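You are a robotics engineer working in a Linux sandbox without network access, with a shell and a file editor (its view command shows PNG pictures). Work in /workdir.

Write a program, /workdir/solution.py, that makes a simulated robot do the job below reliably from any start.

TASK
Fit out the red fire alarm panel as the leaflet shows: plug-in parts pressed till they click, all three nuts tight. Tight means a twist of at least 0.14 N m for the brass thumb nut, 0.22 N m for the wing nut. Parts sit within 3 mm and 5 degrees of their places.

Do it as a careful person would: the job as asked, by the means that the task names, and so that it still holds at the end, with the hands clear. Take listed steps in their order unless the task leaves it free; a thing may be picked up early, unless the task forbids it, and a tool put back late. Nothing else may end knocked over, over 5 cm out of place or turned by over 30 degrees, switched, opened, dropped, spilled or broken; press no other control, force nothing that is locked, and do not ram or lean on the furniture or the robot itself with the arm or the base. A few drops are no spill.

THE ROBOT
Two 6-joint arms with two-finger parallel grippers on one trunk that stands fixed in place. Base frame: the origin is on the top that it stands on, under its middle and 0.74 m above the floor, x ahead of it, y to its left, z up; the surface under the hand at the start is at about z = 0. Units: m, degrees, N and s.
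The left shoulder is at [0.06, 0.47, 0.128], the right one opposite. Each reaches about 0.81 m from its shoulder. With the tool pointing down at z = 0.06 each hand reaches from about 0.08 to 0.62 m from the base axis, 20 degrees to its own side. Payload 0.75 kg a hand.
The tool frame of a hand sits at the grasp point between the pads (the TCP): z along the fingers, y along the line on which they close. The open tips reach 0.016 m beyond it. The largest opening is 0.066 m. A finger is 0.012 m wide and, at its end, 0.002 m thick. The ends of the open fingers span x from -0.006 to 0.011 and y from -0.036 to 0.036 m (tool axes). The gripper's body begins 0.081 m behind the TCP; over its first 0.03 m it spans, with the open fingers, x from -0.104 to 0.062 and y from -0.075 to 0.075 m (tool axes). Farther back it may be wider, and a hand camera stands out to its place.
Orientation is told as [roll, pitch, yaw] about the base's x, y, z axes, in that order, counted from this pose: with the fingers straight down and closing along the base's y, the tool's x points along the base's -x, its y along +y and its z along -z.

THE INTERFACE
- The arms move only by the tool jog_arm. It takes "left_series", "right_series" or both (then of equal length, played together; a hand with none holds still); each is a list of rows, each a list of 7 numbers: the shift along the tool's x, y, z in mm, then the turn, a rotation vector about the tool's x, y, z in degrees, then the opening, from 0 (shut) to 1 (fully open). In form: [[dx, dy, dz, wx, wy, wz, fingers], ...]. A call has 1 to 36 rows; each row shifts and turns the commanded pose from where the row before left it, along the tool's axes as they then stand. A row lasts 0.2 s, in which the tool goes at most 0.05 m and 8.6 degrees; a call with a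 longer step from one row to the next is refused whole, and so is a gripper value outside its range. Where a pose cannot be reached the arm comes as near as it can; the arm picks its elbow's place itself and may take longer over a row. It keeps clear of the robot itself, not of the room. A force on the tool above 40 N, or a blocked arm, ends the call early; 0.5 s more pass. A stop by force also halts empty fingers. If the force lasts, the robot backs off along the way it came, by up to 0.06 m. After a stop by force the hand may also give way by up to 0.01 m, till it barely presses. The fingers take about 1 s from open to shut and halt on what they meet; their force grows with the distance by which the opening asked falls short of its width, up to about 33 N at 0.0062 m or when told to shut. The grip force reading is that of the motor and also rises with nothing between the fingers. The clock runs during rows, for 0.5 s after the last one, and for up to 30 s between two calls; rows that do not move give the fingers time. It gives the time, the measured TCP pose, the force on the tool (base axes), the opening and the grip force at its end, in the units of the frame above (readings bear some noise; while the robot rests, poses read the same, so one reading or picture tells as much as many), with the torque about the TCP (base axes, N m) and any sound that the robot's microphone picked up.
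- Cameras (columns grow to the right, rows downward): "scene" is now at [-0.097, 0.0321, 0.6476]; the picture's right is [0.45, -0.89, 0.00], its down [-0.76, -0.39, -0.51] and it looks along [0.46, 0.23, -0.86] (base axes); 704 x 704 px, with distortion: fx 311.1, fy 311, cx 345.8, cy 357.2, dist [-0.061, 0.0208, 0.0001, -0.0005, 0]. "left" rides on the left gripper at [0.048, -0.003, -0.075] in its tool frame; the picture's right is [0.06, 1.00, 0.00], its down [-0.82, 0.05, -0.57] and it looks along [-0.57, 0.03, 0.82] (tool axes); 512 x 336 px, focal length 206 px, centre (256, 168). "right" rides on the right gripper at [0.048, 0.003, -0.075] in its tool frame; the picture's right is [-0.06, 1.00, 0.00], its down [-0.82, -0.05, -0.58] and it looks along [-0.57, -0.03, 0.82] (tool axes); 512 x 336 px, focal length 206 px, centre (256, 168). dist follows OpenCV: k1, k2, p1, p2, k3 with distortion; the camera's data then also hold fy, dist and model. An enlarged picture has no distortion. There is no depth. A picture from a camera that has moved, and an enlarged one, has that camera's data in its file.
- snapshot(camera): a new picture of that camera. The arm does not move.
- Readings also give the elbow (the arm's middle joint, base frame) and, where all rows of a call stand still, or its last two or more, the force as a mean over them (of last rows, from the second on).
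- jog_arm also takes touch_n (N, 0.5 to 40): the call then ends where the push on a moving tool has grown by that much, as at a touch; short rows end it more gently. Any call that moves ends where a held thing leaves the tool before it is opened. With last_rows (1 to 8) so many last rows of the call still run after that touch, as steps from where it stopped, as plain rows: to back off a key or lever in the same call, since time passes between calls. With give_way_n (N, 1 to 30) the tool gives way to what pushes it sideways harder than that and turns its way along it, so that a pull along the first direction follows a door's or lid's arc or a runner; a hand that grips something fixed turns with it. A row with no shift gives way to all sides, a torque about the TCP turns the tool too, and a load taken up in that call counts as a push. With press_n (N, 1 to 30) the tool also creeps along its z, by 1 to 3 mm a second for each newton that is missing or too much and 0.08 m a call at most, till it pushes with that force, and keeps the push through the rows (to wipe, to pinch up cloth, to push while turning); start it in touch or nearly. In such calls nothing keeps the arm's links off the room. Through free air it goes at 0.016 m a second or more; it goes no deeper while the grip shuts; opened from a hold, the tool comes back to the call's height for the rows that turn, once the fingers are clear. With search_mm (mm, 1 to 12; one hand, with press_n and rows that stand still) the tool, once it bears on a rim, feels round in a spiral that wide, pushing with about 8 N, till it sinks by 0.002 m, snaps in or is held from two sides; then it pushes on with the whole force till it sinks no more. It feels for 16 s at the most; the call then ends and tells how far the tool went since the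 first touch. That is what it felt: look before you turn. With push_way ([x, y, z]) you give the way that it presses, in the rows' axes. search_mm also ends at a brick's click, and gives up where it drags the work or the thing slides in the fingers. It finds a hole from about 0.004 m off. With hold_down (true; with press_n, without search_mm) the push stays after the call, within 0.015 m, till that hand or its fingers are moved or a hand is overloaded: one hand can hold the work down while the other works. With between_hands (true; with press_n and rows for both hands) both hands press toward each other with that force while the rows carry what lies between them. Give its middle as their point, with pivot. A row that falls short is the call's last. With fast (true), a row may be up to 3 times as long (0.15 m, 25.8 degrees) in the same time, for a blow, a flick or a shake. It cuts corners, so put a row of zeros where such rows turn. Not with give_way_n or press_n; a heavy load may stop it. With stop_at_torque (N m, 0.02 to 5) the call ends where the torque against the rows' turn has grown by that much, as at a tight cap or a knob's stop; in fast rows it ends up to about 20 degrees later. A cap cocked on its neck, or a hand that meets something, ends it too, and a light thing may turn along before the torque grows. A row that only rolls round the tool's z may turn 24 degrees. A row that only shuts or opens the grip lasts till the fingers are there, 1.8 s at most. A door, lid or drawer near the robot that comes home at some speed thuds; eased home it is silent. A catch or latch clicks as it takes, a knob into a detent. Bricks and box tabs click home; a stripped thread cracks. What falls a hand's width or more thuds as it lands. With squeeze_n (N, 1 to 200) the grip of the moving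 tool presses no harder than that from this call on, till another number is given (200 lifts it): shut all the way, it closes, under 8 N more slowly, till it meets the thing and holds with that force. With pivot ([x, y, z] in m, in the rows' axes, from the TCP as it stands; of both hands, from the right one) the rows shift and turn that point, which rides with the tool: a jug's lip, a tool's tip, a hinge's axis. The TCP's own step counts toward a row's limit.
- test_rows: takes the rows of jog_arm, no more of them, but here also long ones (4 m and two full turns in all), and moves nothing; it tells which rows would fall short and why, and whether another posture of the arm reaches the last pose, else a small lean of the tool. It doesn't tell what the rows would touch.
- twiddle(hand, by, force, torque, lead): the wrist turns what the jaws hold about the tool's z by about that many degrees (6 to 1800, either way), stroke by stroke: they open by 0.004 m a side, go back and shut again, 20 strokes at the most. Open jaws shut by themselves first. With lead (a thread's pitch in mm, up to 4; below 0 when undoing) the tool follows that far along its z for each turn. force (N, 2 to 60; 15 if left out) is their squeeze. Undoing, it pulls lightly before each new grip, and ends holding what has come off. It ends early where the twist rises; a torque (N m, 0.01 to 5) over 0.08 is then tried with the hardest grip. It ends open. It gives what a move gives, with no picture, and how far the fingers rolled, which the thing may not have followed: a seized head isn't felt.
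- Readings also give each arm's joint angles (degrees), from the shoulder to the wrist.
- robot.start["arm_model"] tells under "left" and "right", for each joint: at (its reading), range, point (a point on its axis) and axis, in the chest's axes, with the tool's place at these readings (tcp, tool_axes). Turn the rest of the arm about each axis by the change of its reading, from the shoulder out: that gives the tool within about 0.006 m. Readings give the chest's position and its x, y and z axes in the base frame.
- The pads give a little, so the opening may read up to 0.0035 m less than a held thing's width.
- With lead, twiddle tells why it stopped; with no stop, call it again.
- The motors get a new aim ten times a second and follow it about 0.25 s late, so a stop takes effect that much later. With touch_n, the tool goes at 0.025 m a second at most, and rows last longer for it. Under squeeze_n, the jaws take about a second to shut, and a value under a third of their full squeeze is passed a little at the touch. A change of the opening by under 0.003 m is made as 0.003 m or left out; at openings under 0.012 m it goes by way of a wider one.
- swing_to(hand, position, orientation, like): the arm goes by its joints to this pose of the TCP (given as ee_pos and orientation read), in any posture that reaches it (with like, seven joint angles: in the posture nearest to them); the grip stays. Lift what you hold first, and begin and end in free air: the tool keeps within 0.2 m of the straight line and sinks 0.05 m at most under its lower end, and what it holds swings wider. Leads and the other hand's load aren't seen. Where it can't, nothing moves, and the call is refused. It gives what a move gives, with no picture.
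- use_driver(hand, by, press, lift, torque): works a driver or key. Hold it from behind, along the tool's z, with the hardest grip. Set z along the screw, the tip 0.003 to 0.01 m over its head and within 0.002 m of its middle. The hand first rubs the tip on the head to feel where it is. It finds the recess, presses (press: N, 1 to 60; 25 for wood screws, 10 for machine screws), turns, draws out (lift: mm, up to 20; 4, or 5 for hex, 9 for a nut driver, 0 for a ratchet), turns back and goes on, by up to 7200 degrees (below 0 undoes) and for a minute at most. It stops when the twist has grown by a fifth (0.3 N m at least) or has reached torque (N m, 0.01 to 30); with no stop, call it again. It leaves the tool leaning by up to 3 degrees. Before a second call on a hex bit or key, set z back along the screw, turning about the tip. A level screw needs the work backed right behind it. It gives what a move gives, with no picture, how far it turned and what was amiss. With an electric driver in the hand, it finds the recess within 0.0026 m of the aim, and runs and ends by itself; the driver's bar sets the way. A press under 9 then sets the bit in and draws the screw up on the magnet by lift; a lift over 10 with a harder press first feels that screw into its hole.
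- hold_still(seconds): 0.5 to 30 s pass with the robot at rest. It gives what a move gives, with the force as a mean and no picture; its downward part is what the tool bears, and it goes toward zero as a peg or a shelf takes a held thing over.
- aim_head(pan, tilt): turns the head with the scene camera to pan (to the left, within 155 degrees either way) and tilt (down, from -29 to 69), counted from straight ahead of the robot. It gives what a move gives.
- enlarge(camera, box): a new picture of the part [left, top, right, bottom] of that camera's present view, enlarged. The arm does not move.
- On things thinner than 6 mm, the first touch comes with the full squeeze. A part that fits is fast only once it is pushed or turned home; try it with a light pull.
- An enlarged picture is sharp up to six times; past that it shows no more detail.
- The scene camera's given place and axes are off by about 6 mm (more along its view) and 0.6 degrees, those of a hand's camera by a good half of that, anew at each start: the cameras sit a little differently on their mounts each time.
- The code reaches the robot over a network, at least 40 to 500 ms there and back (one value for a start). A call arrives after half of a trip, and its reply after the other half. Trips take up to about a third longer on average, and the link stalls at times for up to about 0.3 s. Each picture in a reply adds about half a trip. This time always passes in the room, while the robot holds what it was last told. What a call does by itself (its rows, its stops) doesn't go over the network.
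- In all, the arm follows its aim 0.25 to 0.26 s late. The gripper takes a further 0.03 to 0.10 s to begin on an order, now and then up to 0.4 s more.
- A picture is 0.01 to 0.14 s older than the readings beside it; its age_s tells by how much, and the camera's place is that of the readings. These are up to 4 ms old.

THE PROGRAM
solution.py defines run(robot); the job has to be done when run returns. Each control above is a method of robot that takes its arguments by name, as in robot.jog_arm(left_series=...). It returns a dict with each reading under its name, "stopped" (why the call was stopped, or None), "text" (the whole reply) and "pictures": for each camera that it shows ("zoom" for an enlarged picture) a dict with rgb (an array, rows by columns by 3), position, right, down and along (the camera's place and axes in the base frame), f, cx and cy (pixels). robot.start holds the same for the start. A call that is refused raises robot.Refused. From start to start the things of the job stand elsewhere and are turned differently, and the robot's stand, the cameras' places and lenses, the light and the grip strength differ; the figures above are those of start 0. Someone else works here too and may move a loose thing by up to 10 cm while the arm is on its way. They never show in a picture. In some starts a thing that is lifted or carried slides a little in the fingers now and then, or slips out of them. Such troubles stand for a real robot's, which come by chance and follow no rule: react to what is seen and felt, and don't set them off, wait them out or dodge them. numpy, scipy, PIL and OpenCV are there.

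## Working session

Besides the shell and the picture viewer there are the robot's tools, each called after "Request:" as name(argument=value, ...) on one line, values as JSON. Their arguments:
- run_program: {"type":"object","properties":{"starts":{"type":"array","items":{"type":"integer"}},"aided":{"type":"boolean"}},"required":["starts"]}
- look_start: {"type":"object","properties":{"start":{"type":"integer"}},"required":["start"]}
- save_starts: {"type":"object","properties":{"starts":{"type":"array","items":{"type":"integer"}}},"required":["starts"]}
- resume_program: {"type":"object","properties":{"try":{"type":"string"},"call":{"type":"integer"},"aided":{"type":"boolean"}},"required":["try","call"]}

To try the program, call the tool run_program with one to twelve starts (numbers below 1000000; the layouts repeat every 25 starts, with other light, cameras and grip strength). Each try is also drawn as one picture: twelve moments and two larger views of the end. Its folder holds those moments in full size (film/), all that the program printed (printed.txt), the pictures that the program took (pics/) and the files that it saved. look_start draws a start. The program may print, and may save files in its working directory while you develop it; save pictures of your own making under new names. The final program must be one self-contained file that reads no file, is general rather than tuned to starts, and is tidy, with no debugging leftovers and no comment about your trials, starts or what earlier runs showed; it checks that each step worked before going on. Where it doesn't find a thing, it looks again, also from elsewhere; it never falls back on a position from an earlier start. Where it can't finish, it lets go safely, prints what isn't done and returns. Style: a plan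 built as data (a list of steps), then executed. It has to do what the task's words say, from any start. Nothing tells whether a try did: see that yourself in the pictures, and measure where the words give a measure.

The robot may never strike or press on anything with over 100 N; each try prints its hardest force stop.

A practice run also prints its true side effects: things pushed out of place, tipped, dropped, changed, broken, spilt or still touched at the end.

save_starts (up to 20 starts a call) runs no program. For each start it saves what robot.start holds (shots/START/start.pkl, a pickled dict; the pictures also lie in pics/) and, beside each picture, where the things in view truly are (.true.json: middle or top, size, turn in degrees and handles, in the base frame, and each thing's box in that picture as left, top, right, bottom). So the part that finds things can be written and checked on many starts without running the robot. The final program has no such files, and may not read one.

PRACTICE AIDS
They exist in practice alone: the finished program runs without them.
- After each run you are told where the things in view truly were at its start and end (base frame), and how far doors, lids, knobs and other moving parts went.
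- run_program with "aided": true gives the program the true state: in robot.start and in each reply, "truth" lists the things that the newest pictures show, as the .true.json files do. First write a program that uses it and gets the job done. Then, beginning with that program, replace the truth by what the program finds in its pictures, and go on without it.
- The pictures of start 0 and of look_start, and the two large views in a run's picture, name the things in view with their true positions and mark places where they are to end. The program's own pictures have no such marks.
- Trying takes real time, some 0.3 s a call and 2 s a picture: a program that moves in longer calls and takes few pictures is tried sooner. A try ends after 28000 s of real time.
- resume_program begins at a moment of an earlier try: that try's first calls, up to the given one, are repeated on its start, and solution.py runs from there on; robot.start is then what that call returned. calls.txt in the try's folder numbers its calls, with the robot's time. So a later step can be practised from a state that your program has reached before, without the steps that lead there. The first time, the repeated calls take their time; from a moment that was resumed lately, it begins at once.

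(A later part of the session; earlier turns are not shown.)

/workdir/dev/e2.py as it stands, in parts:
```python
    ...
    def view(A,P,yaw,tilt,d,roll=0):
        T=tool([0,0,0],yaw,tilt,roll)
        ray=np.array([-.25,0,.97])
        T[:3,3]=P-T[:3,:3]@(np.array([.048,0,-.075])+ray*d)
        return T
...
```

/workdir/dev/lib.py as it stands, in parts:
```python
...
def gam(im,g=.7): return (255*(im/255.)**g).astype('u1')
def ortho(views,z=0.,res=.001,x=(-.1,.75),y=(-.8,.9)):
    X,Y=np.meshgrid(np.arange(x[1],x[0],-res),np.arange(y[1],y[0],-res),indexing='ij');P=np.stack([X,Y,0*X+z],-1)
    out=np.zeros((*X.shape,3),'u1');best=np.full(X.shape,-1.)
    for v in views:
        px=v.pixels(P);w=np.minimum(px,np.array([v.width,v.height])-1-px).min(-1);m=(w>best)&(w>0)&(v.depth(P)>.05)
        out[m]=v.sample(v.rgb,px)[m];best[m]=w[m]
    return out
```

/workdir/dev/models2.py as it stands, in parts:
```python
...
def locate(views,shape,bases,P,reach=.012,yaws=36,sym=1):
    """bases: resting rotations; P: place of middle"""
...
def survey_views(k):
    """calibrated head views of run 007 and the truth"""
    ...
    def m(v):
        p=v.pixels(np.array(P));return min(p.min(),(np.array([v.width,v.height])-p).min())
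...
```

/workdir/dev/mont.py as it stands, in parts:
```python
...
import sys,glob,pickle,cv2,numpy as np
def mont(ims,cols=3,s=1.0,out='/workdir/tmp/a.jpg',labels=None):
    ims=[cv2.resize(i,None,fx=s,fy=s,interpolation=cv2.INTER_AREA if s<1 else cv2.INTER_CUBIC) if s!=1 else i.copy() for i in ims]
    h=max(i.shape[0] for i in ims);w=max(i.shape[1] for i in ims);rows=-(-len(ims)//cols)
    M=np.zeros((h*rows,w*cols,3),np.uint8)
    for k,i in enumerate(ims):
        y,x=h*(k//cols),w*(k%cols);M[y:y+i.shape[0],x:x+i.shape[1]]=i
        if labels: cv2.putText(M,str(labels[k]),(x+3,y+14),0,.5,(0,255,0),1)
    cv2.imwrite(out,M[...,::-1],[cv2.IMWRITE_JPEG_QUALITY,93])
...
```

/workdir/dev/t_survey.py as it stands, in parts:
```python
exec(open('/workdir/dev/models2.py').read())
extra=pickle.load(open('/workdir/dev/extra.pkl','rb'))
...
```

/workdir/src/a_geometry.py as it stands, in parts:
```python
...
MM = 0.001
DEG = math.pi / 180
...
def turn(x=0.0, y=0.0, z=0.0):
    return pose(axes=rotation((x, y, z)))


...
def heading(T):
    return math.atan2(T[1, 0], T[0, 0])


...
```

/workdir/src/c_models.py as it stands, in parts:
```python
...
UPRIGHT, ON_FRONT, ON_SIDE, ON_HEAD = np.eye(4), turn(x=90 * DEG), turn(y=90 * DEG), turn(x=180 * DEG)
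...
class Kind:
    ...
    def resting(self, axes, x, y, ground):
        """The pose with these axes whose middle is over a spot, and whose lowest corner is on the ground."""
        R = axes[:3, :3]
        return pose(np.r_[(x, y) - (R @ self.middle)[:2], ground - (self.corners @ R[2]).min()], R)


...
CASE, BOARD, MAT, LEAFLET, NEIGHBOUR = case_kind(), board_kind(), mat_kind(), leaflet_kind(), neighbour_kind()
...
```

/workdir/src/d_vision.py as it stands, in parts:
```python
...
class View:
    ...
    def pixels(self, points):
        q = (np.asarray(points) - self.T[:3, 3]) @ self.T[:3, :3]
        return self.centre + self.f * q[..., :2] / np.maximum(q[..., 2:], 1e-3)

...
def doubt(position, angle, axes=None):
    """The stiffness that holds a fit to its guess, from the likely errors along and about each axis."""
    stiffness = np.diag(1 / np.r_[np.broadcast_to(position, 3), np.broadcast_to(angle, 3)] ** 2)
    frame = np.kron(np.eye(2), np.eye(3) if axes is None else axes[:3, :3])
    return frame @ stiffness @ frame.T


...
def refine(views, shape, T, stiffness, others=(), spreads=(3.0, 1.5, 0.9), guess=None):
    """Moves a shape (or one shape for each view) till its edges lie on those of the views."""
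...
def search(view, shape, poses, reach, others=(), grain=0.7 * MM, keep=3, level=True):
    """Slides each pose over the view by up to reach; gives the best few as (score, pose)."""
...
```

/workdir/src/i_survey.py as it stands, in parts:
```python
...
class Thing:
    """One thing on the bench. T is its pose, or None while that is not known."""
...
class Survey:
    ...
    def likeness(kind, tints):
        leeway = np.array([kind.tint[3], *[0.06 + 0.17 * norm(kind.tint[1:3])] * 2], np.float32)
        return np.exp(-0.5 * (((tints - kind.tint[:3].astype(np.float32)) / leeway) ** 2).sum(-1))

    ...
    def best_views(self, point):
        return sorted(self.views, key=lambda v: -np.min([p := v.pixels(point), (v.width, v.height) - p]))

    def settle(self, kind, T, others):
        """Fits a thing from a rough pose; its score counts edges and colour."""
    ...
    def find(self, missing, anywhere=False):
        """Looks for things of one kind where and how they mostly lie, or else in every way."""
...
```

```bash
cd /workdir; cat src/e_kinematics.py src/f_arm.py src/h_clearance.py
```

```text
# ---------------------------------------------------------------------------
# Kinematics. A chain is the shoulder's pose and six joints, all counted as on the right arm.
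# ---------------------------------------------------------------------------

ELBOW = np.array([0.0598, 0.0, 0.3])
FOREARM = 0.2999
WRIST_TO_TOOL = 0.1997
JOINT_LOW = np.array([-175, -104, 2, -175, -105, -175]) * DEG
JOINT_HIGH = np.array([175, 70, 178, 175, 126, 175]) * DEG


def joint_frames(shoulder, q):
    """The frame after each joint, and last the tool's."""
    steps = (turn(z=q[0]), turn(y=q[1]), shift(*ELBOW) @ turn(y=q[2]), shift(z=FOREARM) @ turn(z=q[3]),
             turn(y=q[4]), turn(z=q[5]), shift(z=WRIST_TO_TOOL))
    return list(itertools.accumulate(steps, np.matmul, initial=shoulder))[1:]


def tool_pose(shoulder, q):
    return joint_frames(shoulder, q)[-1]


def joint_rates(shoulder, q):
    """The tool's step for a turn of each joint."""
    *frames, tool = joint_frames(shoulder, q)
    axes = np.array([T[:3, k] for T, k in zip(frames, (2, 1, 1, 2, 1, 2))])
    return np.c_[np.cross(axes, [tool[:3, 3] - T[:3, 3] for T in frames]), axes].T


def joint_angles(shoulder, T):
    """The joints for one or many tool poses, elbow up and wrist bent down; not numbers where out of reach."""
    T = inverse(shoulder) @ T
    x, y, z = np.moveaxis(T[..., :3, 3] - WRIST_TO_TOOL * T[..., :3, 2], -1, 0)
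    upper, lead = norm(ELBOW), math.atan2(ELBOW[0], ELBOW[2])
    out = np.hypot(x, y)
    cosine = (out ** 2 + z ** 2 - upper ** 2 - FOREARM ** 2) / (2 * upper * FOREARM)
    bend = np.arccos(np.where(np.abs(cosine) <= 1, cosine, np.nan))
    waist = np.arctan2(y, x)
    rise = np.arctan2(out, z) - np.arctan2(FOREARM * np.sin(bend), upper + FOREARM * np.cos(bend))
    c, s, cp, sp = np.cos(waist), np.sin(waist), np.cos(rise + bend), np.sin(rise + bend)
    forearm = np.stack([c * cp, s * cp, -sp, -s, c, 0 * c, c * sp, s * sp, cp], -1).reshape(*waist.shape, 3, 3)
    W = forearm @ T[..., :3, :3]
    return np.stack([waist, rise - lead, bend + lead, np.arctan2(W[..., 1, 2], W[..., 0, 2]),
                     np.arccos(np.clip(W[..., 2, 2], -1, 1)), np.arctan2(W[..., 2, 1], -W[..., 2, 0])], -1)


# ---------------------------------------------------------------------------
# The arms: soft joints with friction, whose readings are corrected by a calibration.
# ---------------------------------------------------------------------------

FULL_OPENING = 0.066
FRICTION = np.array([0.12, 0.88, 0.35, 0.12, 0.2, 0.13]) * DEG    # a moving joint trails its aim by this
GIVE = np.array([0.4, 0.42, 0.27, 0.7, 0.8, 3.5]) * DEG           # and by this for each N m of load
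LEAST_TURN = np.array([0.02, 0.04, 0.03, 0.05, 0.05, 0.12]) * DEG
COST_OF_TURNING_BACK = np.array([0.3, 8, 1.5, 0.5, 0.5, 0.1])
ROW_LIMITS = np.array([0.0495, 8.5 * DEG])
MOST_ROWS = 36


class Trouble(Exception):
    """A step that did not work out."""


def zoom_box(pixel, half_height, width, height):
    """The part of a picture round a pixel, of the picture's own shape."""
    half = np.array([width / height, 1]) * np.clip(half_height, height / 12, height / 2)
    middle = np.clip(pixel, half, np.array([width, height]) - half)
    return [float(v) for v in (*(middle - half), *(middle + half))]


class Arm:
    ERRORS = np.r_[[5 * MM] * 3, [0.4 * DEG] * 2, [1 * DEG] * 3, [3 * DEG] * 3, [3.5 * MM] * 3, [0.35 * DEG] * 3]

    def __init__(self, robot, side):
        start = robot.start
        self.robot, self.side = robot, side
        self.given_shoulder = pose(np.add(start["chest position"], start["arm_model"][side]["point"][1]))
        self.lens = start["pictures"][side]
        self.bias, self.burden, self.sounds = np.zeros(6), 0.0, []
        self.take(start)
        self.given_mount = inverse(self.read) @ camera_pose(self.lens)
        self.set_errors(np.zeros(len(self.ERRORS)))
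        self.aim, self.aim_known, self.jaws = self.read, False, self.opening

    def set_errors(self, errors):
        """Shift and lean of the shoulder, zeros of the joints, shift and turn of the camera's mount."""
        self.errors = errors
        self.shoulder = nudged(self.given_shoulder, np.r_[errors[:5], 0])
        self.zeros = errors[5:11]
        self.mount = nudged(self.given_mount, errors[11:])

    def camera(self, reading):
        return tool_pose(self.shoulder, reading + self.zeros) @ self.mount

    def error_rates(self, reading, point):
        """The step that each error gives to a thing at this point which is fixed to the camera."""
        q = reading + self.zeros
        tool = tool_pose(self.shoulder, q)
        joints = joint_rates(self.shoulder, q)
        joints[:3] += np.cross(joints[3:].T, point - tool[:3, 3]).T
        mount = lever(point - (tool @ self.mount)[:3, 3]) @ np.kron(np.eye(2), tool[:3, :3])
        return np.c_[lever(point - self.shoulder[:3, 3])[:, :5], joints, mount]

    @property
    def joints(self):
        return self.reading + self.zeros

    @property
    def tool(self):
        return tool_pose(self.shoulder, self.joints)

    def take(self, reply):
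        axes = Rotation.from_euler("xyz", reply[self.side + "_orientation"], degrees=True).as_matrix() @ TOOL_DOWN
        self.set_read(pose(reply[self.side + "_ee_pos"], axes))
        self.opening = reply[self.side + "_opening"]
        self.force = np.array(reply.get(self.side + "_mean force", reply[self.side + "_force"]))
        self.torque = np.array(reply[self.side + "_ft_torque"])
        self.sounds += [str(value) for key, value in reply.items() if "sound" in key]
        self.reply, self.lens_to_read = reply, None

    def set_read(self, T):
        self.read, self.reading = T, joint_angles(self.given_shoulder, T)

    def sag(self, q):
        """How far above a joint its aim lies when friction plays no part."""
        forearm = math.sin(q[1] + q[2])
        own = np.array([0, -0.75 * forearm - 1.2 * math.sin(q[1] + 0.2), -0.36 * forearm, 0, 0, 0]) * DEG
        return own + self.bias + (GIVE * joint_rates(self.shoulder, q)[2] * self.burden if self.burden else 0)

    def slack(self):
        return joint_angles(self.given_shoulder, self.aim) - self.reading - self.sag(self.reading)

    def guess_aim(self):
        """After a call that moved the commanded pose by itself, works that pose out from the force."""
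        rates = joint_rates(self.given_shoulder, self.reading)
        at_wrist = rates[:3] + np.cross(rates[3:].T, -WRIST_TO_TOOL * self.read[:3, 2]).T
        loads = np.r_[(at_wrist.T @ (self.force + self.burden * UP))[:3], (rates[3:].T @ self.torque)[3:]]
        self.aim = tool_pose(self.given_shoulder, self.reading + self.sag(self.reading) - GIVE * loads)
        self.aim_known = False

    def swing(self, q):
        """Goes to these joints through free air, after which the commanded pose is known exactly."""
        aim = tool_pose(self.given_shoulder, q - self.zeros + self.sag(q))
        angles = Rotation.from_matrix(aim[:3, :3] @ TOOL_DOWN).as_euler("xyz", degrees=True)
        like = np.insert(q * ((-1, 1, 1, -1, 1, -1) if self.side == "left" else 1) / DEG, 2, 0)
        try:
            self.take(self.robot.swing_to(hand=self.side, position=aim[:3, 3].tolist(), orientation=angles.tolist(),
                                          like=like.tolist()))
        except self.robot.Refused as refusal:
            raise Trouble(f"the {self.side} arm cannot swing: {refusal}") from None
        self.aim, self.aim_known = aim, True
        if self.reply["stopped"]:
            self.guess_aim()

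    def send(self, rows, **options):
        self.take(self.robot.jog_arm(**{self.side + "_series": rows}, **options))
        if self.reply["stopped"] or any("out of reach" in key for key in self.reply):
            self.guess_aim()
            return False
        return True

    def row(self, step=(0,) * 6):
        return [*map(float, step), float(np.clip(self.jaws / FULL_OPENING, 0, 1))]

    def grip(self, jaws, **options):
        self.jaws = jaws
        self.send([self.row()] * 2, **options)

    def follow(self, path, push=None, learn=True, rest=1):
        """Takes the joints through a list of angles, one to a row, making up for friction and sag.

        push lists a force for each row which the tool is to exert there. Tells whether all rows ran."""
        start, slack = self.reading, self.slack()
        here, aim, rows, travel = start, self.aim, [], np.zeros(6)
        for i, q in enumerate(path):
            step = q - self.zeros - here
            step = step * (np.abs(step) > LEAST_TURN)
            here, travel = here + step, np.where(step * travel < 0, 0, travel) + step
            slack = np.where(step != 0, np.sign(step) * FRICTION, slack)
            load = 0 if push is None else GIVE * (joint_rates(self.shoulder, q)[:3].T @ push[i])
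            change = difference(tool_pose(self.given_shoulder, here + self.sag(here) + slack + load), aim)
            count = max(1, math.ceil(max(np.linalg.norm(change.reshape(2, 3), axis=1) / ROW_LIMITS)))
            for _ in range(count):
                local = (change.reshape(2, 3) @ aim[:3, :3]) / count
                rows.append(self.row([*local[0] / MM, *local[1] / DEG]))
                aim = aim @ pose(local[0], rotation(local[1]))
        rows += [self.row()] * rest
        if not all(self.send(rows[i:i + MOST_ROWS]) for i in range(0, len(rows), MOST_ROWS)):
            return False
        self.aim = aim
        if learn and push is None:
            slid = (np.abs(travel) > 0.7 * DEG) | ((self.reading - start) * np.sign(travel) > 0.1 * DEG)
            found = self.slack()
            excess = np.where(slid, found - slack, found - np.clip(found, -FRICTION, FRICTION))
            self.bias = np.clip(self.bias + (0.6 if norm(change[:3]) < 6 * MM else 0.3) * excess, -DEG, DEG)
        return True

    def steer(self, goal, point=None):
        """The joints for a small move; those with much friction turn back only where the others can't do it."""
        tool, slack = self.tool, self.slack()
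        frame = lever(np.zeros(3) if point is None else point - tool[:3, 3])
        frame = frame / np.array([0.2 * MM, 0.2 * MM, 0.7 * MM, 0.35 * DEG, 0.35 * DEG, 0.25 * DEG])[:, None]
        rates, miss = frame @ joint_rates(self.shoulder, self.joints), frame @ difference(goal, tool)
        choices = []
        for free in itertools.product((1,), (0, 1), (0, 1), (0, 1), (0, 1), (1,)):
            step = np.linalg.lstsq(rates * free, miss, rcond=1e-6)[0] * free
            choices.append((norm(rates @ step - miss) ** 2 + COST_OF_TURNING_BACK @ (step * slack < 0), step))
        return self.joints + min(choices, key=lambda c: c[0])[1]

    def is_at(self, goal, within, point=None):
        """Whether the tool, or a point that rides with it, is so near sideways; in height and turn it may be farther."""
        miss = lever(np.zeros(3) if point is None else point - self.tool[:3, 3]) @ difference(goal, self.tool)
        return norm(miss[:2]) < within and abs(miss[2]) < 2 * within and norm(miss[3:]) < within * 1.6 * DEG / MM

    def settle(self, goal, within, point=None, tries=5):
        for _ in range(tries):
            if self.is_at(goal, within, point):
                return True
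            if not self.follow([self.steer(goal, point)], rest=0):
                raise Trouble(f"the {self.side} arm was stopped")
        return self.is_at(goal, within, point)

    def line(self, goal, start=None, stride=0.025):
        """The joints along a straight move of the tool that slows at its end."""
        start = self.tool if start is None else start
        step = difference(goal, start)
        length, left = max(norm(step[:3]), norm(step[3:]) * 0.2, 1e-6), [0.0]
        while left[-1] + min(stride, 2.5 * MM + 1.5 * left[-1]) < length:
            left.append(left[-1] + min(stride, 2.5 * MM + 1.5 * left[-1]))
        path = joint_angles(self.shoulder, np.array([nudged(start, step * (1 - d / length)) for d in left[::-1]]))
        if np.isnan(path).any():
            raise Trouble(f"out of the {self.side} arm's reach")
        return list(path)

    def slide(self, goal, stride=0.025, learn=True):
        if not self.follow(self.line(goal, stride=stride), learn=learn):
            raise Trouble(f"the {self.side} arm was stopped")

    def sweep(self, goal, start=None):
        """The joints along a move in which they all turn evenly."""
        start = self.joints if start is None else start
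        probes = [tool_pose(self.shoulder, start + t * (goal - start)) for t in np.linspace(0, 1, 7)]
        steps = np.array([difference(a, b) for a, b in zip(probes[1:], probes)]).reshape(-1, 2, 3)
        count = max(1, math.ceil(6 * (np.linalg.norm(steps, axis=2) / ROW_LIMITS).max() / 0.93))
        return [start + (goal - start) * (i + 1) / count for i in range(count)]

    def look(self, point=None, radius=None, screens=()):
        """A picture from the hand's camera: the whole view, or so far round a point."""
        if point is None:
            picture = self.robot.snapshot(camera=self.side)["pictures"][self.side]
        else:
            wide = View(self.lens, self.camera(self.reading))
            box = zoom_box(wide.pixels(point), wide.f * radius / wide.depth(point), wide.width, wide.height)
            picture = self.robot.enlarge(camera=self.side, box=box)["pictures"]["zoom"]
        lens = camera_pose(picture)
        if self.lens_to_read is None:
            self.lens_to_read = inverse(lens) @ self.read
        self.set_read(lens @ self.lens_to_read)
        fingers = finger_screen(round(self.opening / MM))
        view = View(picture, self.camera(self.reading), [(fingers, self.tool), *screens])
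        view.reading = self.reading
        return view


# ---------------------------------------------------------------------------
# Clearance. A block is a row of numbers: middle, half size, and a 3 x 3 matrix of axes.
# ---------------------------------------------------------------------------

FAR_ENOUGH = 12 * MM
PAD_MIDDLE, TIP = 4.3 * MM, 16 * MM


def blocks(T, boxes):
    """Boxes carried by one or many poses."""
    T = T[..., None, :, :]
    middles = (T[..., :3, :3] @ boxes[..., :3, None])[..., 0] + T[..., :3, 3]
    return np.concatenate([middles, np.broadcast_to(boxes[..., 3:], middles.shape),
                           np.broadcast_to(T[..., :3, :3].reshape(*T.shape[:-2], 9), (*middles.shape[:-1], 9))], -1)


@functools.lru_cache(maxsize=None)
def hand_boxes(narrow, wide):
    """The room that the hand needs while its fingers move between two openings, given in millimetres."""
    rows = [(-40, 40, -80, 80, -78, -115), (28, 70, -18, 18, -64, -104), (-120, -36, -28, 28, -100, -169),
            (-45, 45, -50, 50, -112, -245)]
    for side in (-1, 1):
        for near, far in itertools.pairwise((0, 3, 8, 15, 25, 37, 50)):
            rows.append((-0.6 - 0.346 * far, 9.6 + 0.198 * far, side * (narrow / 2 + 0.095 * near),
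                         side * (wide / 2 + 1.9 + 0.44 * far), 16 - near, 16 - far))
        rows.append((-26, 33, side * (narrow / 2 + 4), side * (wide / 2 + 32), -34, -81))
    return spans(rows)


def extents(group):
    return (np.abs(group[..., 6:].reshape(*group.shape[:-1], 3, 3)) @ group[..., 3:6, None])[..., 0]


def gaps(a, b):
    """The distance between the blocks of each pair, or somewhat less; below nothing where they overlap."""
    axes = a[:, 6:].reshape(-1, 3, 3).transpose(0, 2, 1)
    R, t = axes @ b[:, 6:].reshape(-1, 3, 3), axes @ (b[:, :3] - a[:, :3])[..., None]
    size, ha, hb = np.abs(R), a[:, 3:6, None], b[:, None, 3:6]
    i, j = [1, 2, 0], [2, 0, 1]
    of_a = np.abs(t) - ha - (size * hb).sum(2, keepdims=True)
    of_b = np.abs((t * R).sum(1, keepdims=True)) - hb - (size * ha).sum(1, keepdims=True)
    of_both = (np.abs(t[:, j] * R[:, i] - t[:, i] * R[:, j]) - ha[:, i] * size[:, j] - ha[:, j] * size[:, i]
               - hb[..., i] * size[..., j] - hb[..., j] * size[..., i])
    of_both = np.where(size < 0.999, of_both / np.sqrt(np.maximum(1 - R ** 2, 1e-3)), -1.0)
    return np.maximum.reduce([g.max((1, 2)) for g in (of_a, of_b, of_both)])


def clearance(moving, fixed):
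    """For each set of moving blocks, the least distance from the fixed ones, counted up to FAR_ENOUGH."""
    least = np.full(len(moving), FAR_ENOUGH)
    reach, size = extents(moving) + FAR_ENOUGH, extents(fixed)
    low, high = moving[..., :3] - reach, moving[..., :3] + reach
    for block, below, above in zip(fixed, fixed[:, :3] - size, fixed[:, :3] + size):
        if len(moving) and (low.min((0, 1)) < above).all() and (high.max((0, 1)) > below).all():
            which, piece = np.nonzero(((low < above) & (high > below)).all(2))
            np.minimum.at(least, which, gaps(moving[which, piece], np.broadcast_to(block, (len(which), len(block)))))
    return least


def corners_of(group):
    signs = np.array(list(itertools.product((-1, 1), repeat=3)))
    return group[:, None, :3] + (signs * group[:, None, 3:6]) @ group[:, 6:].reshape(-1, 3, 3).transpose(0, 2, 1)
```

```bash
cd /workdir; cat src/g_calibration.py dev/helpers.py dev/models2.py dev/lib.py
```

```text
# ---------------------------------------------------------------------------
# The head's camera, and the calibration of all three cameras on the case.
# ---------------------------------------------------------------------------

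class Head:
    ERRORS = np.r_[[5 * MM, 5 * MM, 8 * MM], [0.6 * DEG] * 3]

    def __init__(self, robot):
        self.robot = robot
        self.errors = np.zeros(6)
        self.lens, self.facing = robot.start["pictures"]["scene"], None

    def set_errors(self, errors):
        self.errors = errors

    def camera(self, reading):
        return reading @ nudged(np.eye(4), self.errors)

    def error_rates(self, reading, point):
        return lever(point - self.camera(reading)[:3, 3]) @ np.kron(np.eye(2), reading[:3, :3])

    def face(self, pan, tilt=52):
        if self.facing != (pan, tilt):
            self.robot.aim_head(pan=pan, tilt=tilt)
            self.lens, self.facing = self.robot.snapshot(camera="scene")["pictures"]["scene"], (pan, tilt)

    def look(self, point, radius):
        """An enlarged picture of what lies so far round a point."""
        wide = View(self.lens, self.camera(camera_pose(self.lens)))
        flat = (wide.pixels(point) - wide.centre) / wide.f
        k1, k2 = (*self.lens.get("dist", ()), 0, 0)[:2]
        pixel = wide.centre + wide.f * flat * (1 + k1 * (flat @ flat) + k2 * (flat @ flat) ** 2)
        box = zoom_box(pixel, wide.f * radius / wide.depth(point), wide.width, wide.height)
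        picture = self.robot.enlarge(camera="scene", box=box)["pictures"]["zoom"]
        view = View(picture, self.camera(camera_pose(picture)))
        view.reading = camera_pose(picture)
        return view

    def survey(self):
        """Pictures that cover the bench."""
        views = []
        for pan, columns in ((45, (0.66, 0.38)), (5, (0.12, -0.12)), (-30, (-0.38,))):
            self.face(pan)
            views += [self.look(np.array([x, y, 0]), 0.22) for y in columns for x in (0.16, 0.48)]
        return views


class Calibration:
    """Finds the errors of the cameras' given poses, and the place of the case, from fits of case and fingers."""

    SLOP = np.r_[[0.15 * MM] * 3, [0.04 * DEG] * 3]

    def __init__(self, eyes, case):
        self.eyes, self.case, self.sightings = eyes, case, []
        ends = np.cumsum([3] + [len(eye.ERRORS) for eye in eyes])
        self.columns = {eye: slice(a, b) for eye, a, b in zip(eyes, ends, ends[1:])}
        self.prior = 1 / np.concatenate([[0.05, 0.05, 0.1]] + [eye.ERRORS for eye in eyes]) ** 2
        self.covariance = np.diag(1 / self.prior)

    def rates(self, eye, reading, point, of_fingers=False):
        J = np.zeros((6, len(self.prior)))
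        J[:, self.columns[eye]] = eye.error_rates(reading, point)
        if of_fingers:
            J[:, :self.columns[eye].stop - 6] = 0
        else:
            J[(0, 1, 5), (0, 1, 2)] = -1
        return J

    def spread(self, eye, reading, point):
        """How far off the case may seem to be from a posture, as a covariance."""
        J = self.rates(eye, reading, point)
        return J @ self.covariance @ J.T

    def add(self, eye, view, fit, of_fingers=False):
        axes = np.kron(np.eye(2), view.T[:3, :3])
        noise = 9 * np.linalg.inv(fit.stiffness + doubt(0.1, 1.0)) + np.diag(self.SLOP ** 2)
        self.sightings.append((eye, view.reading, inverse(view.T) @ fit.T, axes.T @ np.linalg.inv(noise) @ axes, of_fingers))

    def solve(self):
        for _ in range(4):
            errors = np.concatenate([np.zeros(3)] + [eye.errors for eye in self.eyes])
            normal, pull = np.diag(self.prior), -self.prior * errors
            for eye, reading, seen, weight, of_fingers in self.sightings:
                camera = eye.camera(reading)
                axes = np.kron(np.eye(2), camera[:3, :3])
                miss = difference(camera @ seen, camera @ inverse(eye.mount) if of_fingers else self.case)
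                weight = axes @ weight @ axes.T
                weight = weight / math.sqrt(1 + miss @ weight @ miss / 20)
                J = self.rates(eye, reading, (camera @ seen)[:3, 3], of_fingers)
                normal, pull = normal + J.T @ weight @ J, pull - J.T @ weight @ miss
            self.covariance = np.linalg.inv(normal)
            step = self.covariance @ pull
            self.case = nudged(self.case, np.r_[step[:2], 0, 0, 0, step[2]])
            for eye in self.eyes:
                eye.set_errors(eye.errors + step[self.columns[eye]])

    def sight_case(self, eye, view, shape):
        """Fits the case in a view, looking as widely as the errors still allow, and learns from it."""
        view.T = eye.camera(view.reading)
        spread = self.spread(eye, view.reading, self.case[:3, 3]) + np.diag(np.r_[[MM] * 3, [0.3 * DEG] * 3] ** 2)
        sizes = 3 * np.sqrt(np.diag(spread))
        turns = np.linspace(-sizes[5], sizes[5], 1 + 2 * min(6, int(sizes[5] / (1.5 * DEG))))
        starts = search(view, shape, [self.case @ turn(z=a) for a in turns], min(max(sizes[:2]), 0.06), grain=2 * MM)
        fits = [refine([view], shape, T, np.linalg.inv(9 * spread), spreads=(4, 2.5, 1.5, 0.9), guess=self.case)
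                for _, T in starts[:2 if sizes[0] > 8 * MM else 1]]
        fit = max(fits, key=lambda f: f.score, default=Fit(self.case))
        if fit.score > 0.42 and fit.count > 120:
            self.add(eye, view, fit)
            self.solve()
        return fit

    def sight_fingers(self, arm, views, openings):
        """Fits the fingers in views at several openings, which gives the camera's place on the hand."""
        shapes = [Shape(finger_solids(opening / MM), 1.0) for opening in openings]
        for view in views:
            view.T, view.reading, view.screens = arm.camera(arm.reading), arm.reading, []
        stiffness = doubt(4 * MM, 0.3 * DEG, arm.tool)
        starts = [arm.tool @ shift(*d) for d in itertools.product((-4 * MM, 0, 4 * MM), repeat=3) if sum(map(bool, d)) < 2]
        fit = max((refine(views, shapes, T, stiffness, spreads=(9, 5, 2.5, 1.2), guess=arm.tool) for T in starts),
                  key=lambda f: f.score)
        if fit.score > 0.4:
            self.add(arm, views[0], fit, of_fingers=True)
            self.solve()
        return fit

    def best_postures(self, arm, postures, count):
        """Picks those that tell most about the arm's errors."""
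        covariance, chosen, here = self.covariance.copy(), [], arm.joints
        noise = np.r_[[0.3 * MM] * 3, [0.15 * DEG] * 3]
        rates = [self.rates(arm, q - arm.zeros, self.case[:3, 3]) / noise[:, None]
                 * (0.25 / norm(arm.camera(q - arm.zeros)[:3, 3] - self.case[:3, 3])) ** 1.5 for q in postures]
        for _ in range(count):
            gains = [np.linalg.slogdet(np.eye(6) + J @ covariance @ J.T)[1] - 0.3 * np.abs(q - here).max()
                     for q, J in zip(postures, rates)]
            best = int(np.argmax(gains))
            J, here = rates.pop(best), postures.pop(best)
            covariance -= covariance @ J.T @ np.linalg.solve(np.eye(6) + J @ covariance @ J.T, J @ covariance)
            chosen.append(here)
        return chosen


import pickle,time
np.set_printoptions(precision=2,suppress=True,linewidth=200)
U=np.r_[[1000]*3,[1/DEG]*3]
LOG=[]
def keep(tag,view,arm=None,**k):
    LOG.append(dict(tag=tag,rgb=cv2.imencode('.jpg',view.rgb,[1,98])[1],f=view.f,cx=view.centre[0]+.5,cy=view.centre[1]+.5,T=view.T,reading=view.reading,side=arm.side if arm else 'scene',
        tool=arm.tool if arm else None,opening=arm.opening if arm else None,**k));return view
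def tool(p,yaw=0,tilt=0,roll=0): return pose(p)@turn(z=yaw*DEG)@turn(y=tilt*DEG)@turn(x=roll*DEG)@pose(axes=TOOL_DOWN)
HULL=np.array([(x,y,z) for b in((-36,36,-76,76,-81,-112),(30,66,-14,14,-68,-100),(-116,-40,-24,24,-104,-165),(-1,9,-35,35,16,0)) for x in b[:2] for y in b[2:4] for z in b[4:]])*MM
def ok(q): return not np.isnan(q).any() and (q>JOINT_LOW+.1).all() and (q<JOINT_HIGH-.1).all() and q[2]>30*DEG and q[4]>20*DEG and abs(q[3])<80*DEG
def park(A):
    T=A.tool;T[2,3]=max(T[2,3],.2)
    q=joint_angles(A.shoulder,T)
    if not ok(q): q=A.joints+np.array([0,-12,0,0,12,0])*DEG
    g=joint_angles(A.shoulder,tool([.24,.5*np.sign(A.shoulder[1,3]),.3]))
    A.follow(A.sweep(q)+A.sweep(g,q))
def hop(A,q):
    up=lambda q:q+np.array([0,-1,0,0,1,0])*max(0,.15-apply(tool_pose(A.shoulder,q),HULL)[:,2].min())/.45
    a,b=up(A.joints),up(q)
    A.follow(A.sweep(a)+A.sweep(b,a)+A.sweep(q,b))
def setup(robot,case):
    arms=[Arm(robot,'left'),Arm(robot,'right')];H=Head(robot)
    for A in arms: A.swing(A.joints);park(A)
    CASE=Shape(case_solids(),2.5);C=Calibration([*arms,H],case);rng=np.random.default_rng(0)
    H.face(round(math.degrees(math.atan2(case[1,3],case[0,3]+.1))))
    v=keep('case',H.look(case[:3,3],.19));f=C.sight_case(H,v,CASE);print('head',f.score,f.count)
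    for A in arms:
        P=[]
        for i in range(4000):
            T=tool([0,0,0],rng.uniform(-180,180),rng.uniform(-35,45),rng.uniform(-40,40))
            T[:3,3]=apply(C.case,[rng.uniform(-.05,.05),rng.uniform(-.03,.03),.02])-T[:3,:3]@(np.array([.048,0,-.075])+np.array([-.28,0,.96])*rng.uniform(.22,.4))
            q=joint_angles(A.shoulder,T);h=apply(T,HULL)
            if ok(q) and h[:,2].min()>.125 and h[:,0].max()<.5 and h[:,0].min()>.08: P.append(q)
            if len(P)>150: break
        print(A.side,len(P),i)
        for k,q in enumerate(C.best_postures(A,P,7)):
            hop(A,q);t=time.time();v=keep('case',A.look(),A);f=C.sight_case(A,v,CASE)
            pass
        vs=[];os_=[]
        for w in(.05,.03,.012):
            A.grip(w);vs.append(keep('fingers',A.look(apply(A.tool,[0,0,.005]),.026),A));os_.append(A.opening)
        t=time.time();f=C.sight_fingers(A,vs,os_);print('fingers',f.score,f.count,difference(f.T,A.tool)*U,time.time()-t);A.jaws=.066
        print(A.side,A.errors/np.r_[[MM]*3,[DEG]*8,[MM]*3,[DEG]*3]);park(A)
    print('head',H.errors*U,'case',C.case[:3,3]*1000,heading(C.case)/DEG)
    M=np.array([difference(eye.camera(reading)@seen,C.case) for eye,reading,seen,w,fg in C.sightings if not fg]);print('rms',np.sqrt((M**2).mean(0))*U,len(M))
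    return arms,H,C
exec(open('/workdir/dev/lib.py').read())
def O(p): return type('o',(),p)
def locate(views,shape,bases,P,reach=.012,yaws=36,sym=1):
    """bases: resting rotations; P: place of middle"""
    c=[]
    for B in bases:
        for a in np.arange(yaws)*2*math.pi/yaws/sym:
            T=turn(z=a)@B;T[:3,3]=np.array(P)-T[:3,:3]@shape.middle;c.append(T)
    st=[T for v in views[:3] for _,T in search(v,shape,c,reach,keep=3,grain=.5*MM)]
    fits=[refine(views,shape,T,doubt(.003,.1),spreads=(7,4,2,1.2)) for T in st]
    f=max(fits,key=lambda f:f.score);print('score',round(f.score,2),'middle',apply(f.T,shape.middle)*1000,'axes z',f.T[2,:3]);return f.T
def tri(V,px):
    M=np.zeros((3,3));b=np.zeros(3)
    for v,p in zip(V,px):
        d=unit(v.rays(np.array(p,float)));P=np.eye(3)-np.outer(d,d);M+=P;b+=P@v.T[:3,3]
    return np.linalg.solve(M,b)
CASE_S=CASE.shape
def survey_views(k):
    """calibrated head views of run 007 and the truth"""
    L=load(f'007_start{k}');truth=L[-1]['truth'] if 'truth' in L[-1] else L[-1];c=[t for t in truth if t['name']=='red panel case'][0]
    true=pose((*c['centre'][:2],0))@turn(z=c['yaw']*DEG)
    f=f'/workdir/tmp/head{k}.npy'
    if not os.path.exists(f):
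        v=View([p for p in L if p.get('tag')=='red panel case'][0])
        fit=max((refine([v],CASE_S,T,doubt(.012,.015),spreads=(4,2.5,1.5,.9,.9),guess=true) for _,T in search(v,CASE_S,[true@turn(z=a*DEG) for a in(-1,0,1)],.03,grain=2*MM)),key=lambda f:f.score)
        np.save(f,inverse(v.T)@true@inverse(fit.T)@v.T);print(k,'case score',fit.score)
    E=np.load(f);V=[]
    for p in L:
        if 'rgb' in p and p['tag']!='s': v=View(p,camera_pose(p)@E);v.tag=p['tag'];V.append(v)
    return V,truth,true
def best_view(V,P):
    def m(v):
        p=v.pixels(np.array(P));return min(p.min(),(np.array([v.width,v.height])-p).min())
    return max(V,key=m)
def crop(V,P,size=.05,px=260):
    v=best_view(V,P);p=v.pixels(np.array(P));s=px/(2*size*v.f/v.depth(np.array(P)))
    return gam(cv2.warpAffine(v.rgb,np.array([[s,0,px/2-s*p[0]],[0,s,px/2-s*p[1]]]),(px,px),flags=cv2.INTER_CUBIC))
def at(u,v,k):
    """base position of a pixel in the layout montage"""
    return np.array([.75-(v%422)*.0019,.8-(u%869)*.0019,0])
import sys,glob,pickle,time,os
os.environ.setdefault('OMP_NUM_THREADS','1')
for _f in sorted(glob.glob('/workdir/src/*.py')): exec(compile(open(_f).read(),_f,'exec'))
sys.path.insert(0,'/workdir/dev')
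from mont import mont
np.set_printoptions(precision=3,suppress=True,linewidth=200)
def load(run):
    L=pickle.load(open((glob.glob(f'/workdir/runs/{run}/log.pkl')+glob.glob(f'/workdir/runs/{run}*/log.pkl'))[0],'rb'))
    for p in L:
        if 'rgb' in p and np.ndim(p['rgb'])<3: p['rgb']=cv2.imdecode(p['rgb'],1)
    return L
def draw(view,bodies,s=1,g=.7,crop=None):
    im=(255*(view.rgb/255.)**g).astype('u1');im=cv2.resize(im,None,fx=s,fy=s,interpolation=cv2.INTER_CUBIC);allp=[]
    for i,(shape,T) in enumerate(bodies):
        o=Outline(view,shape,T,[b for j,b in enumerate(bodies) if j!=i],most=3000)
        if not len(o.points): continue
        o.measure(3);a=o.agreement(np.zeros(len(o.points)));allp.append(o.pixels)
        for p,k in zip((o.pixels+.5)*s-.5,a): cv2.circle(im,(int(round(p[0]*16)),int(round(p[1]*16))),12,(0,255,0) if k>.35 else (255,0,255),-1,cv2.LINE_AA,4)
    if crop and allp:
        c=(allp[0].min(0)+allp[0].max(0))/2*s;im=cv2.getRectSubPix(im,(crop,crop) if np.isscalar(crop) else crop,(float(round(c[0]))+.5,float(round(c[1]))+.5))
    return im
def bundle(build,params,groups,free=None,spreads=(3,2,1.5,1,1,.8),spacing=2.,hold=2.,stiff=None):
    """groups: list of [views,T]; refines params (mm) and each T."""
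    free=list(free or params);p0=dict(params)
    for spread in spreads:
        cache={}
        def get(key):
            if key not in cache:
                bd=(lambda p:build(p,key)) if key is not None else build
                shape=Shape(bd(params),spacing);D=[]
                for k in free:
                    for e in (1e-4,-1e-4):
                        s2=Shape(bd({**params,k:params[k]+e}),spacing)
                        if len(s2.points)==len(shape.points): D.append((s2.points-shape.points)/e);break
                    else: D.append(0*shape.points)
                cache[key]=shape,np.stack(D,-1)
            return cache[key]
        data=[]
        for g in groups:
            d=[]
            for v in g[0]:
                shape,D=get(getattr(v,'key',None));o=Outline(v,shape,g[1],getattr(v,'others',()),most=1500)
                if len(o.points)<6: continue
                o.measure(int(2.5*spread+2));J=o.rates(g[1][:3,3])
                d.append((o,np.c_[J,np.einsum('ni,nik->nk',J[:,:3]@g[1][:3,:3],D[o.index])]))
            data.append(d)
        n=len(free);dp=np.zeros(n);steps=np.zeros((len(groups),6));K=doubt(.02,.1) if stiff is None else stiff
        for it in range(5):
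            H=np.eye(n)/hold**2;b=-np.array([params[k]-p0[k] for k in free])/hold**2;keep=[]
            for d,st in zip(data,steps):
                A=np.zeros((6+n,6+n));c=np.zeros(6+n);A[:6,:6]=K
                for o,J in d:
                    off,w=o.match(J@np.r_[st,dp],spread);w=w/(.5+spread)**2;A+=(J.T*w)@J;c+=J.T@(w*off)
                Ai=np.linalg.inv(A[:6,:6]);H+=A[6:,6:]-A[6:,:6]@Ai@A[:6,6:];b+=c[6:]-A[6:,:6]@Ai@c[:6];keep.append((Ai,A[:6,6:],c[:6]))
            dp=np.linalg.solve(H,b);steps=np.array([Ai@(c-B@dp) for Ai,B,c in keep])
        for k,d in zip(free,dp): params[k]+=d
        for g,st in zip(groups,steps): g[1]=nudged(g[1],st)
    sd=np.sqrt(np.diag(np.linalg.inv(H)))
    print(' '.join(f'{k}={params[k]:.2f}'+(f'({s:.2f})' if s>.08 else '') for k,s in zip(free,sd)))
    return params
def plot(series,title='',size=(300,220),lines=False):
    """series: list of (x,y); returns an RGB picture."""
    w,h=size;im=np.full((h,w,3),255,'u1');X=np.concatenate([s[0] for s in series]);Y=np.concatenate([s[1] for s in series])
    x0,x1,y0,y1=X.min(),X.max()+1e-9,Y.min(),Y.max()+1e-9
    f=lambda x,y:(int(40+(x-x0)/(x1-x0)*(w-48)),int(h-18-(y-y0)/(y1-y0)*(h-36)))
    if x0<0<x1: cv2.line(im,f(0,y0),f(0,y1),(200,200,200))
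    if y0<0<y1: cv2.line(im,f(x0,0),f(x1,0),(200,200,200))
    for s,c in zip(series,[(200,0,0),(0,140,0),(0,0,220),(200,120,0),(150,0,150),(0,150,150)]*9):
        pts=[f(x,y) for x,y in zip(*s)]
        for p in pts: cv2.circle(im,p,2,c,-1)
        if lines: cv2.polylines(im,[np.array(pts)],False,c)
    for t,p in((f'{y1:.2f}',(0,22)),(f'{y0:.2f}',(0,h-18)),(f'{x0:.2f}',(36,h-3)),(f'{x1:.2f}',(w-45,h-3)),(title,(70,11))): cv2.putText(im,t,p,0,.38,(0,0,0))
    return im
def view_of(p):
    v=View(dict(rgb=p['rgb'],f=p['f'],cx=p['cx'],cy=p['cy']),p['T']);v.reading=p['reading']
    if p.get('tool') is not None: v.screens=[(finger_screen(round(p['opening']/MM)),p['tool'])]
    return v
def gam(im,g=.7): return (255*(im/255.)**g).astype('u1')
def ortho(views,z=0.,res=.001,x=(-.1,.75),y=(-.8,.9)):
    X,Y=np.meshgrid(np.arange(x[1],x[0],-res),np.arange(y[1],y[0],-res),indexing='ij');P=np.stack([X,Y,0*X+z],-1)
    out=np.zeros((*X.shape,3),'u1');best=np.full(X.shape,-1.)
    for v in views:
        px=v.pixels(P);w=np.minimum(px,np.array([v.width,v.height])-1-px).min(-1);m=(w>best)&(w>0)&(v.depth(P)>.05)
        out[m]=v.sample(v.rgb,px)[m];best[m]=w[m]
    return out
```

```bash
cd /workdir; cat > dev/t1.py <<'E'
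exec(open('/workdir/dev/models2.py').read())
k=int(sys.argv[1])
V,truth,case=survey_views(k);V=[v for v in V if v.tag=='tile'];print(len(V),case[:3,3],heading(case)/DEG)
S=Survey(V,[])
def show(m): return (np.clip(m/m.max(),0,1)*255).astype('u1')[::-1,::-1,None].repeat(3,2)
im=gam(ortho(V,.01,.0015,(-.02,.7135),(-.64,.8585)))
cue,y=S.cue(CASE,S.seen);c=np.unravel_index(cue.argmax(),cue.shape);print(S.points[c],y[c]/DEG,S.bench)
f=S.settle(CASE,case,[]);print(f.score,f.count)
f=refine(S.best_views(case[:3,3])[:2],CASE.shape,case,doubt(.01,.01));print(f.score)
cv2.imwrite('tmp/a.jpg',np.vstack([im[:489,:999],show(S.likeness(CASE,S.tints))])[...,::-1])
E
python3 dev/t1.py 0
```

```text
10 [0.341 0.292 0.   ] -89.0
[0.34  0.287 0.01 ] 92.0 [5.104 5.177 5.26 ]
0.6017519914794324 2612
0.589591045216579
```

View /workdir/tmp/a.jpg

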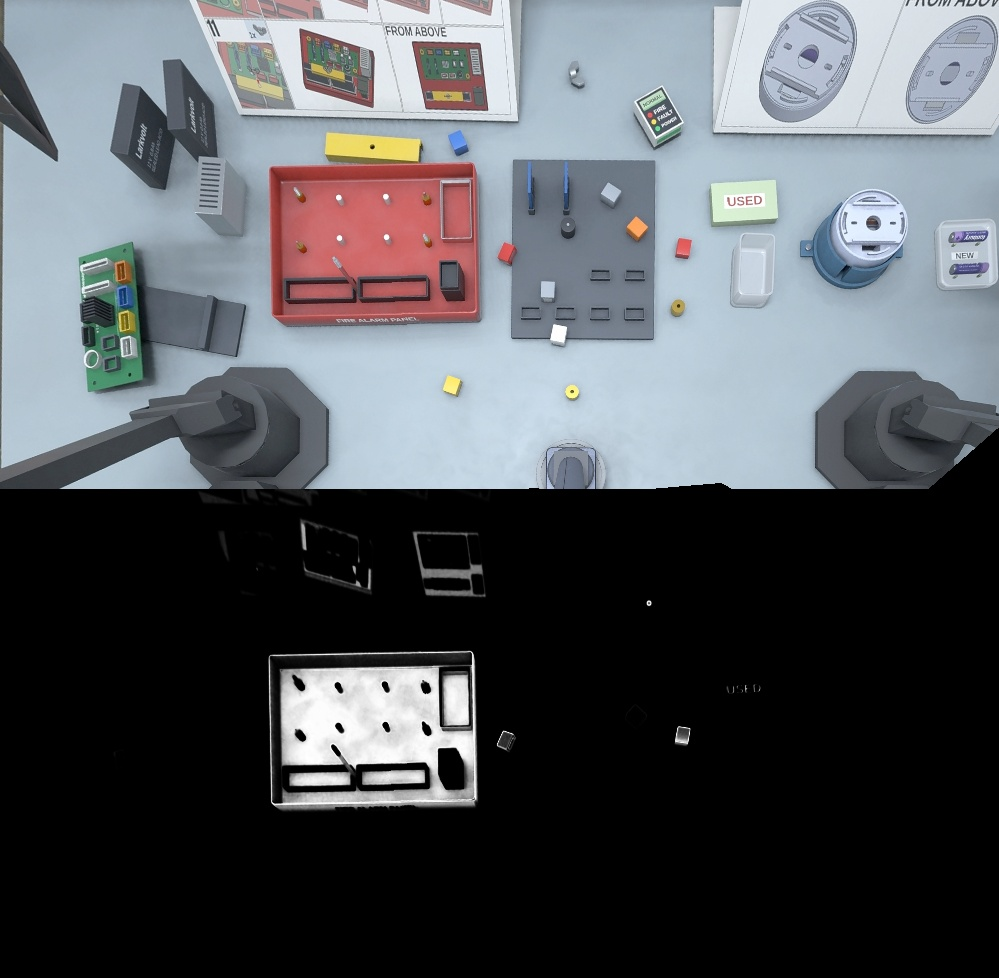

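```bash
cd /workdir; cat > dev/t1.py <<'E'
exec(open('/workdir/dev/models2.py').read())
k=int(sys.argv[1])
V,truth,case=survey_views(k);V=[v for v in V if v.tag=='tile']
S=Survey(V,[])
cue,y=S.cue(CASE,S.seen);c=np.unravel_index(cue.argmax(),cue.shape);spot=S.points[c].astype(float);view=V[S.source[c]]
print(view.pixels(spot),view.width)
poses=[CASE.resting(turn(z=y[c]+a*DEG),*spot[:2],0) for a in(-3,0,3,177,180,183)]
for s,T in search(view,CASE.shape,poses,.03,[],4.8*MM,keep=6): print(s,T[:3,3],heading(T)/DEG,S.settle(CASE,T,[]).score)
f=S.locate(CASE,spot,view,[UPRIGHT],y[c]);print(f.score,f.T[:3,3])
th=[Thing(CASE)];S=Survey(V,th);S.find(th);print(S.log,th[0].T)
E
python3 dev/t1.py 0;python3 dev/t1.py 1
```

```text
[313.562 514.323] 704
0.7524452805519104 [0.337 0.29  0.   ] -91.0 0.6019546109150322
0.7432101964950562 [0.337 0.29  0.   ] -88.00000000000003 0.601879446304033
0.6719628572463989 [0.337 0.29  0.   ] -85.00000000000001 0.602719865013705
0.6237686276435852 [0.311 0.282 0.   ] -91.0 0.1956769455549149
0.6200085282325745 [0.311 0.282 0.   ] -88.00000000000003 0.19047205249326737
0.5844423174858093 [0.311 0.282 0.   ] -85.00000000000001 0.1898925228298415
0.6025796168081073 [0.341 0.292 0.   ]
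[0.1, 0.09, 0.6] [[ 0.018  1.     0.     0.341]
 [-1.     0.018  0.001  0.292]
 [ 0.001 -0.     1.     0.   ]
 [ 0.     0.     0.     1.   ]]
[450.714 492.339] 704
0.7896540760993958 [0.344 0.03  0.   ] -91.0 0.6634792049094209
0.7759040594100952 [0.344 0.03  0.   ] -88.00000000000003 0.6622484915304303
0.7216710448265076 [0.338 0.03  0.   ] -85.00000000000001 0.664806404860389
0.6910246014595032 [0.321 0.028 0.   ] -88.00000000000003 0.2906157951183013
0.6881258487701416 [0.321 0.028 0.   ] -91.0 0.2980922503576267
0.6507828235626221 [0.316 0.028 0.   ] -85.00000000000001 0.2923936977538437
0.6638591730932567 [ 0.348  0.032 -0.001]
[0.02, 0.02, 0.02, 0.01, 0.02] None
```

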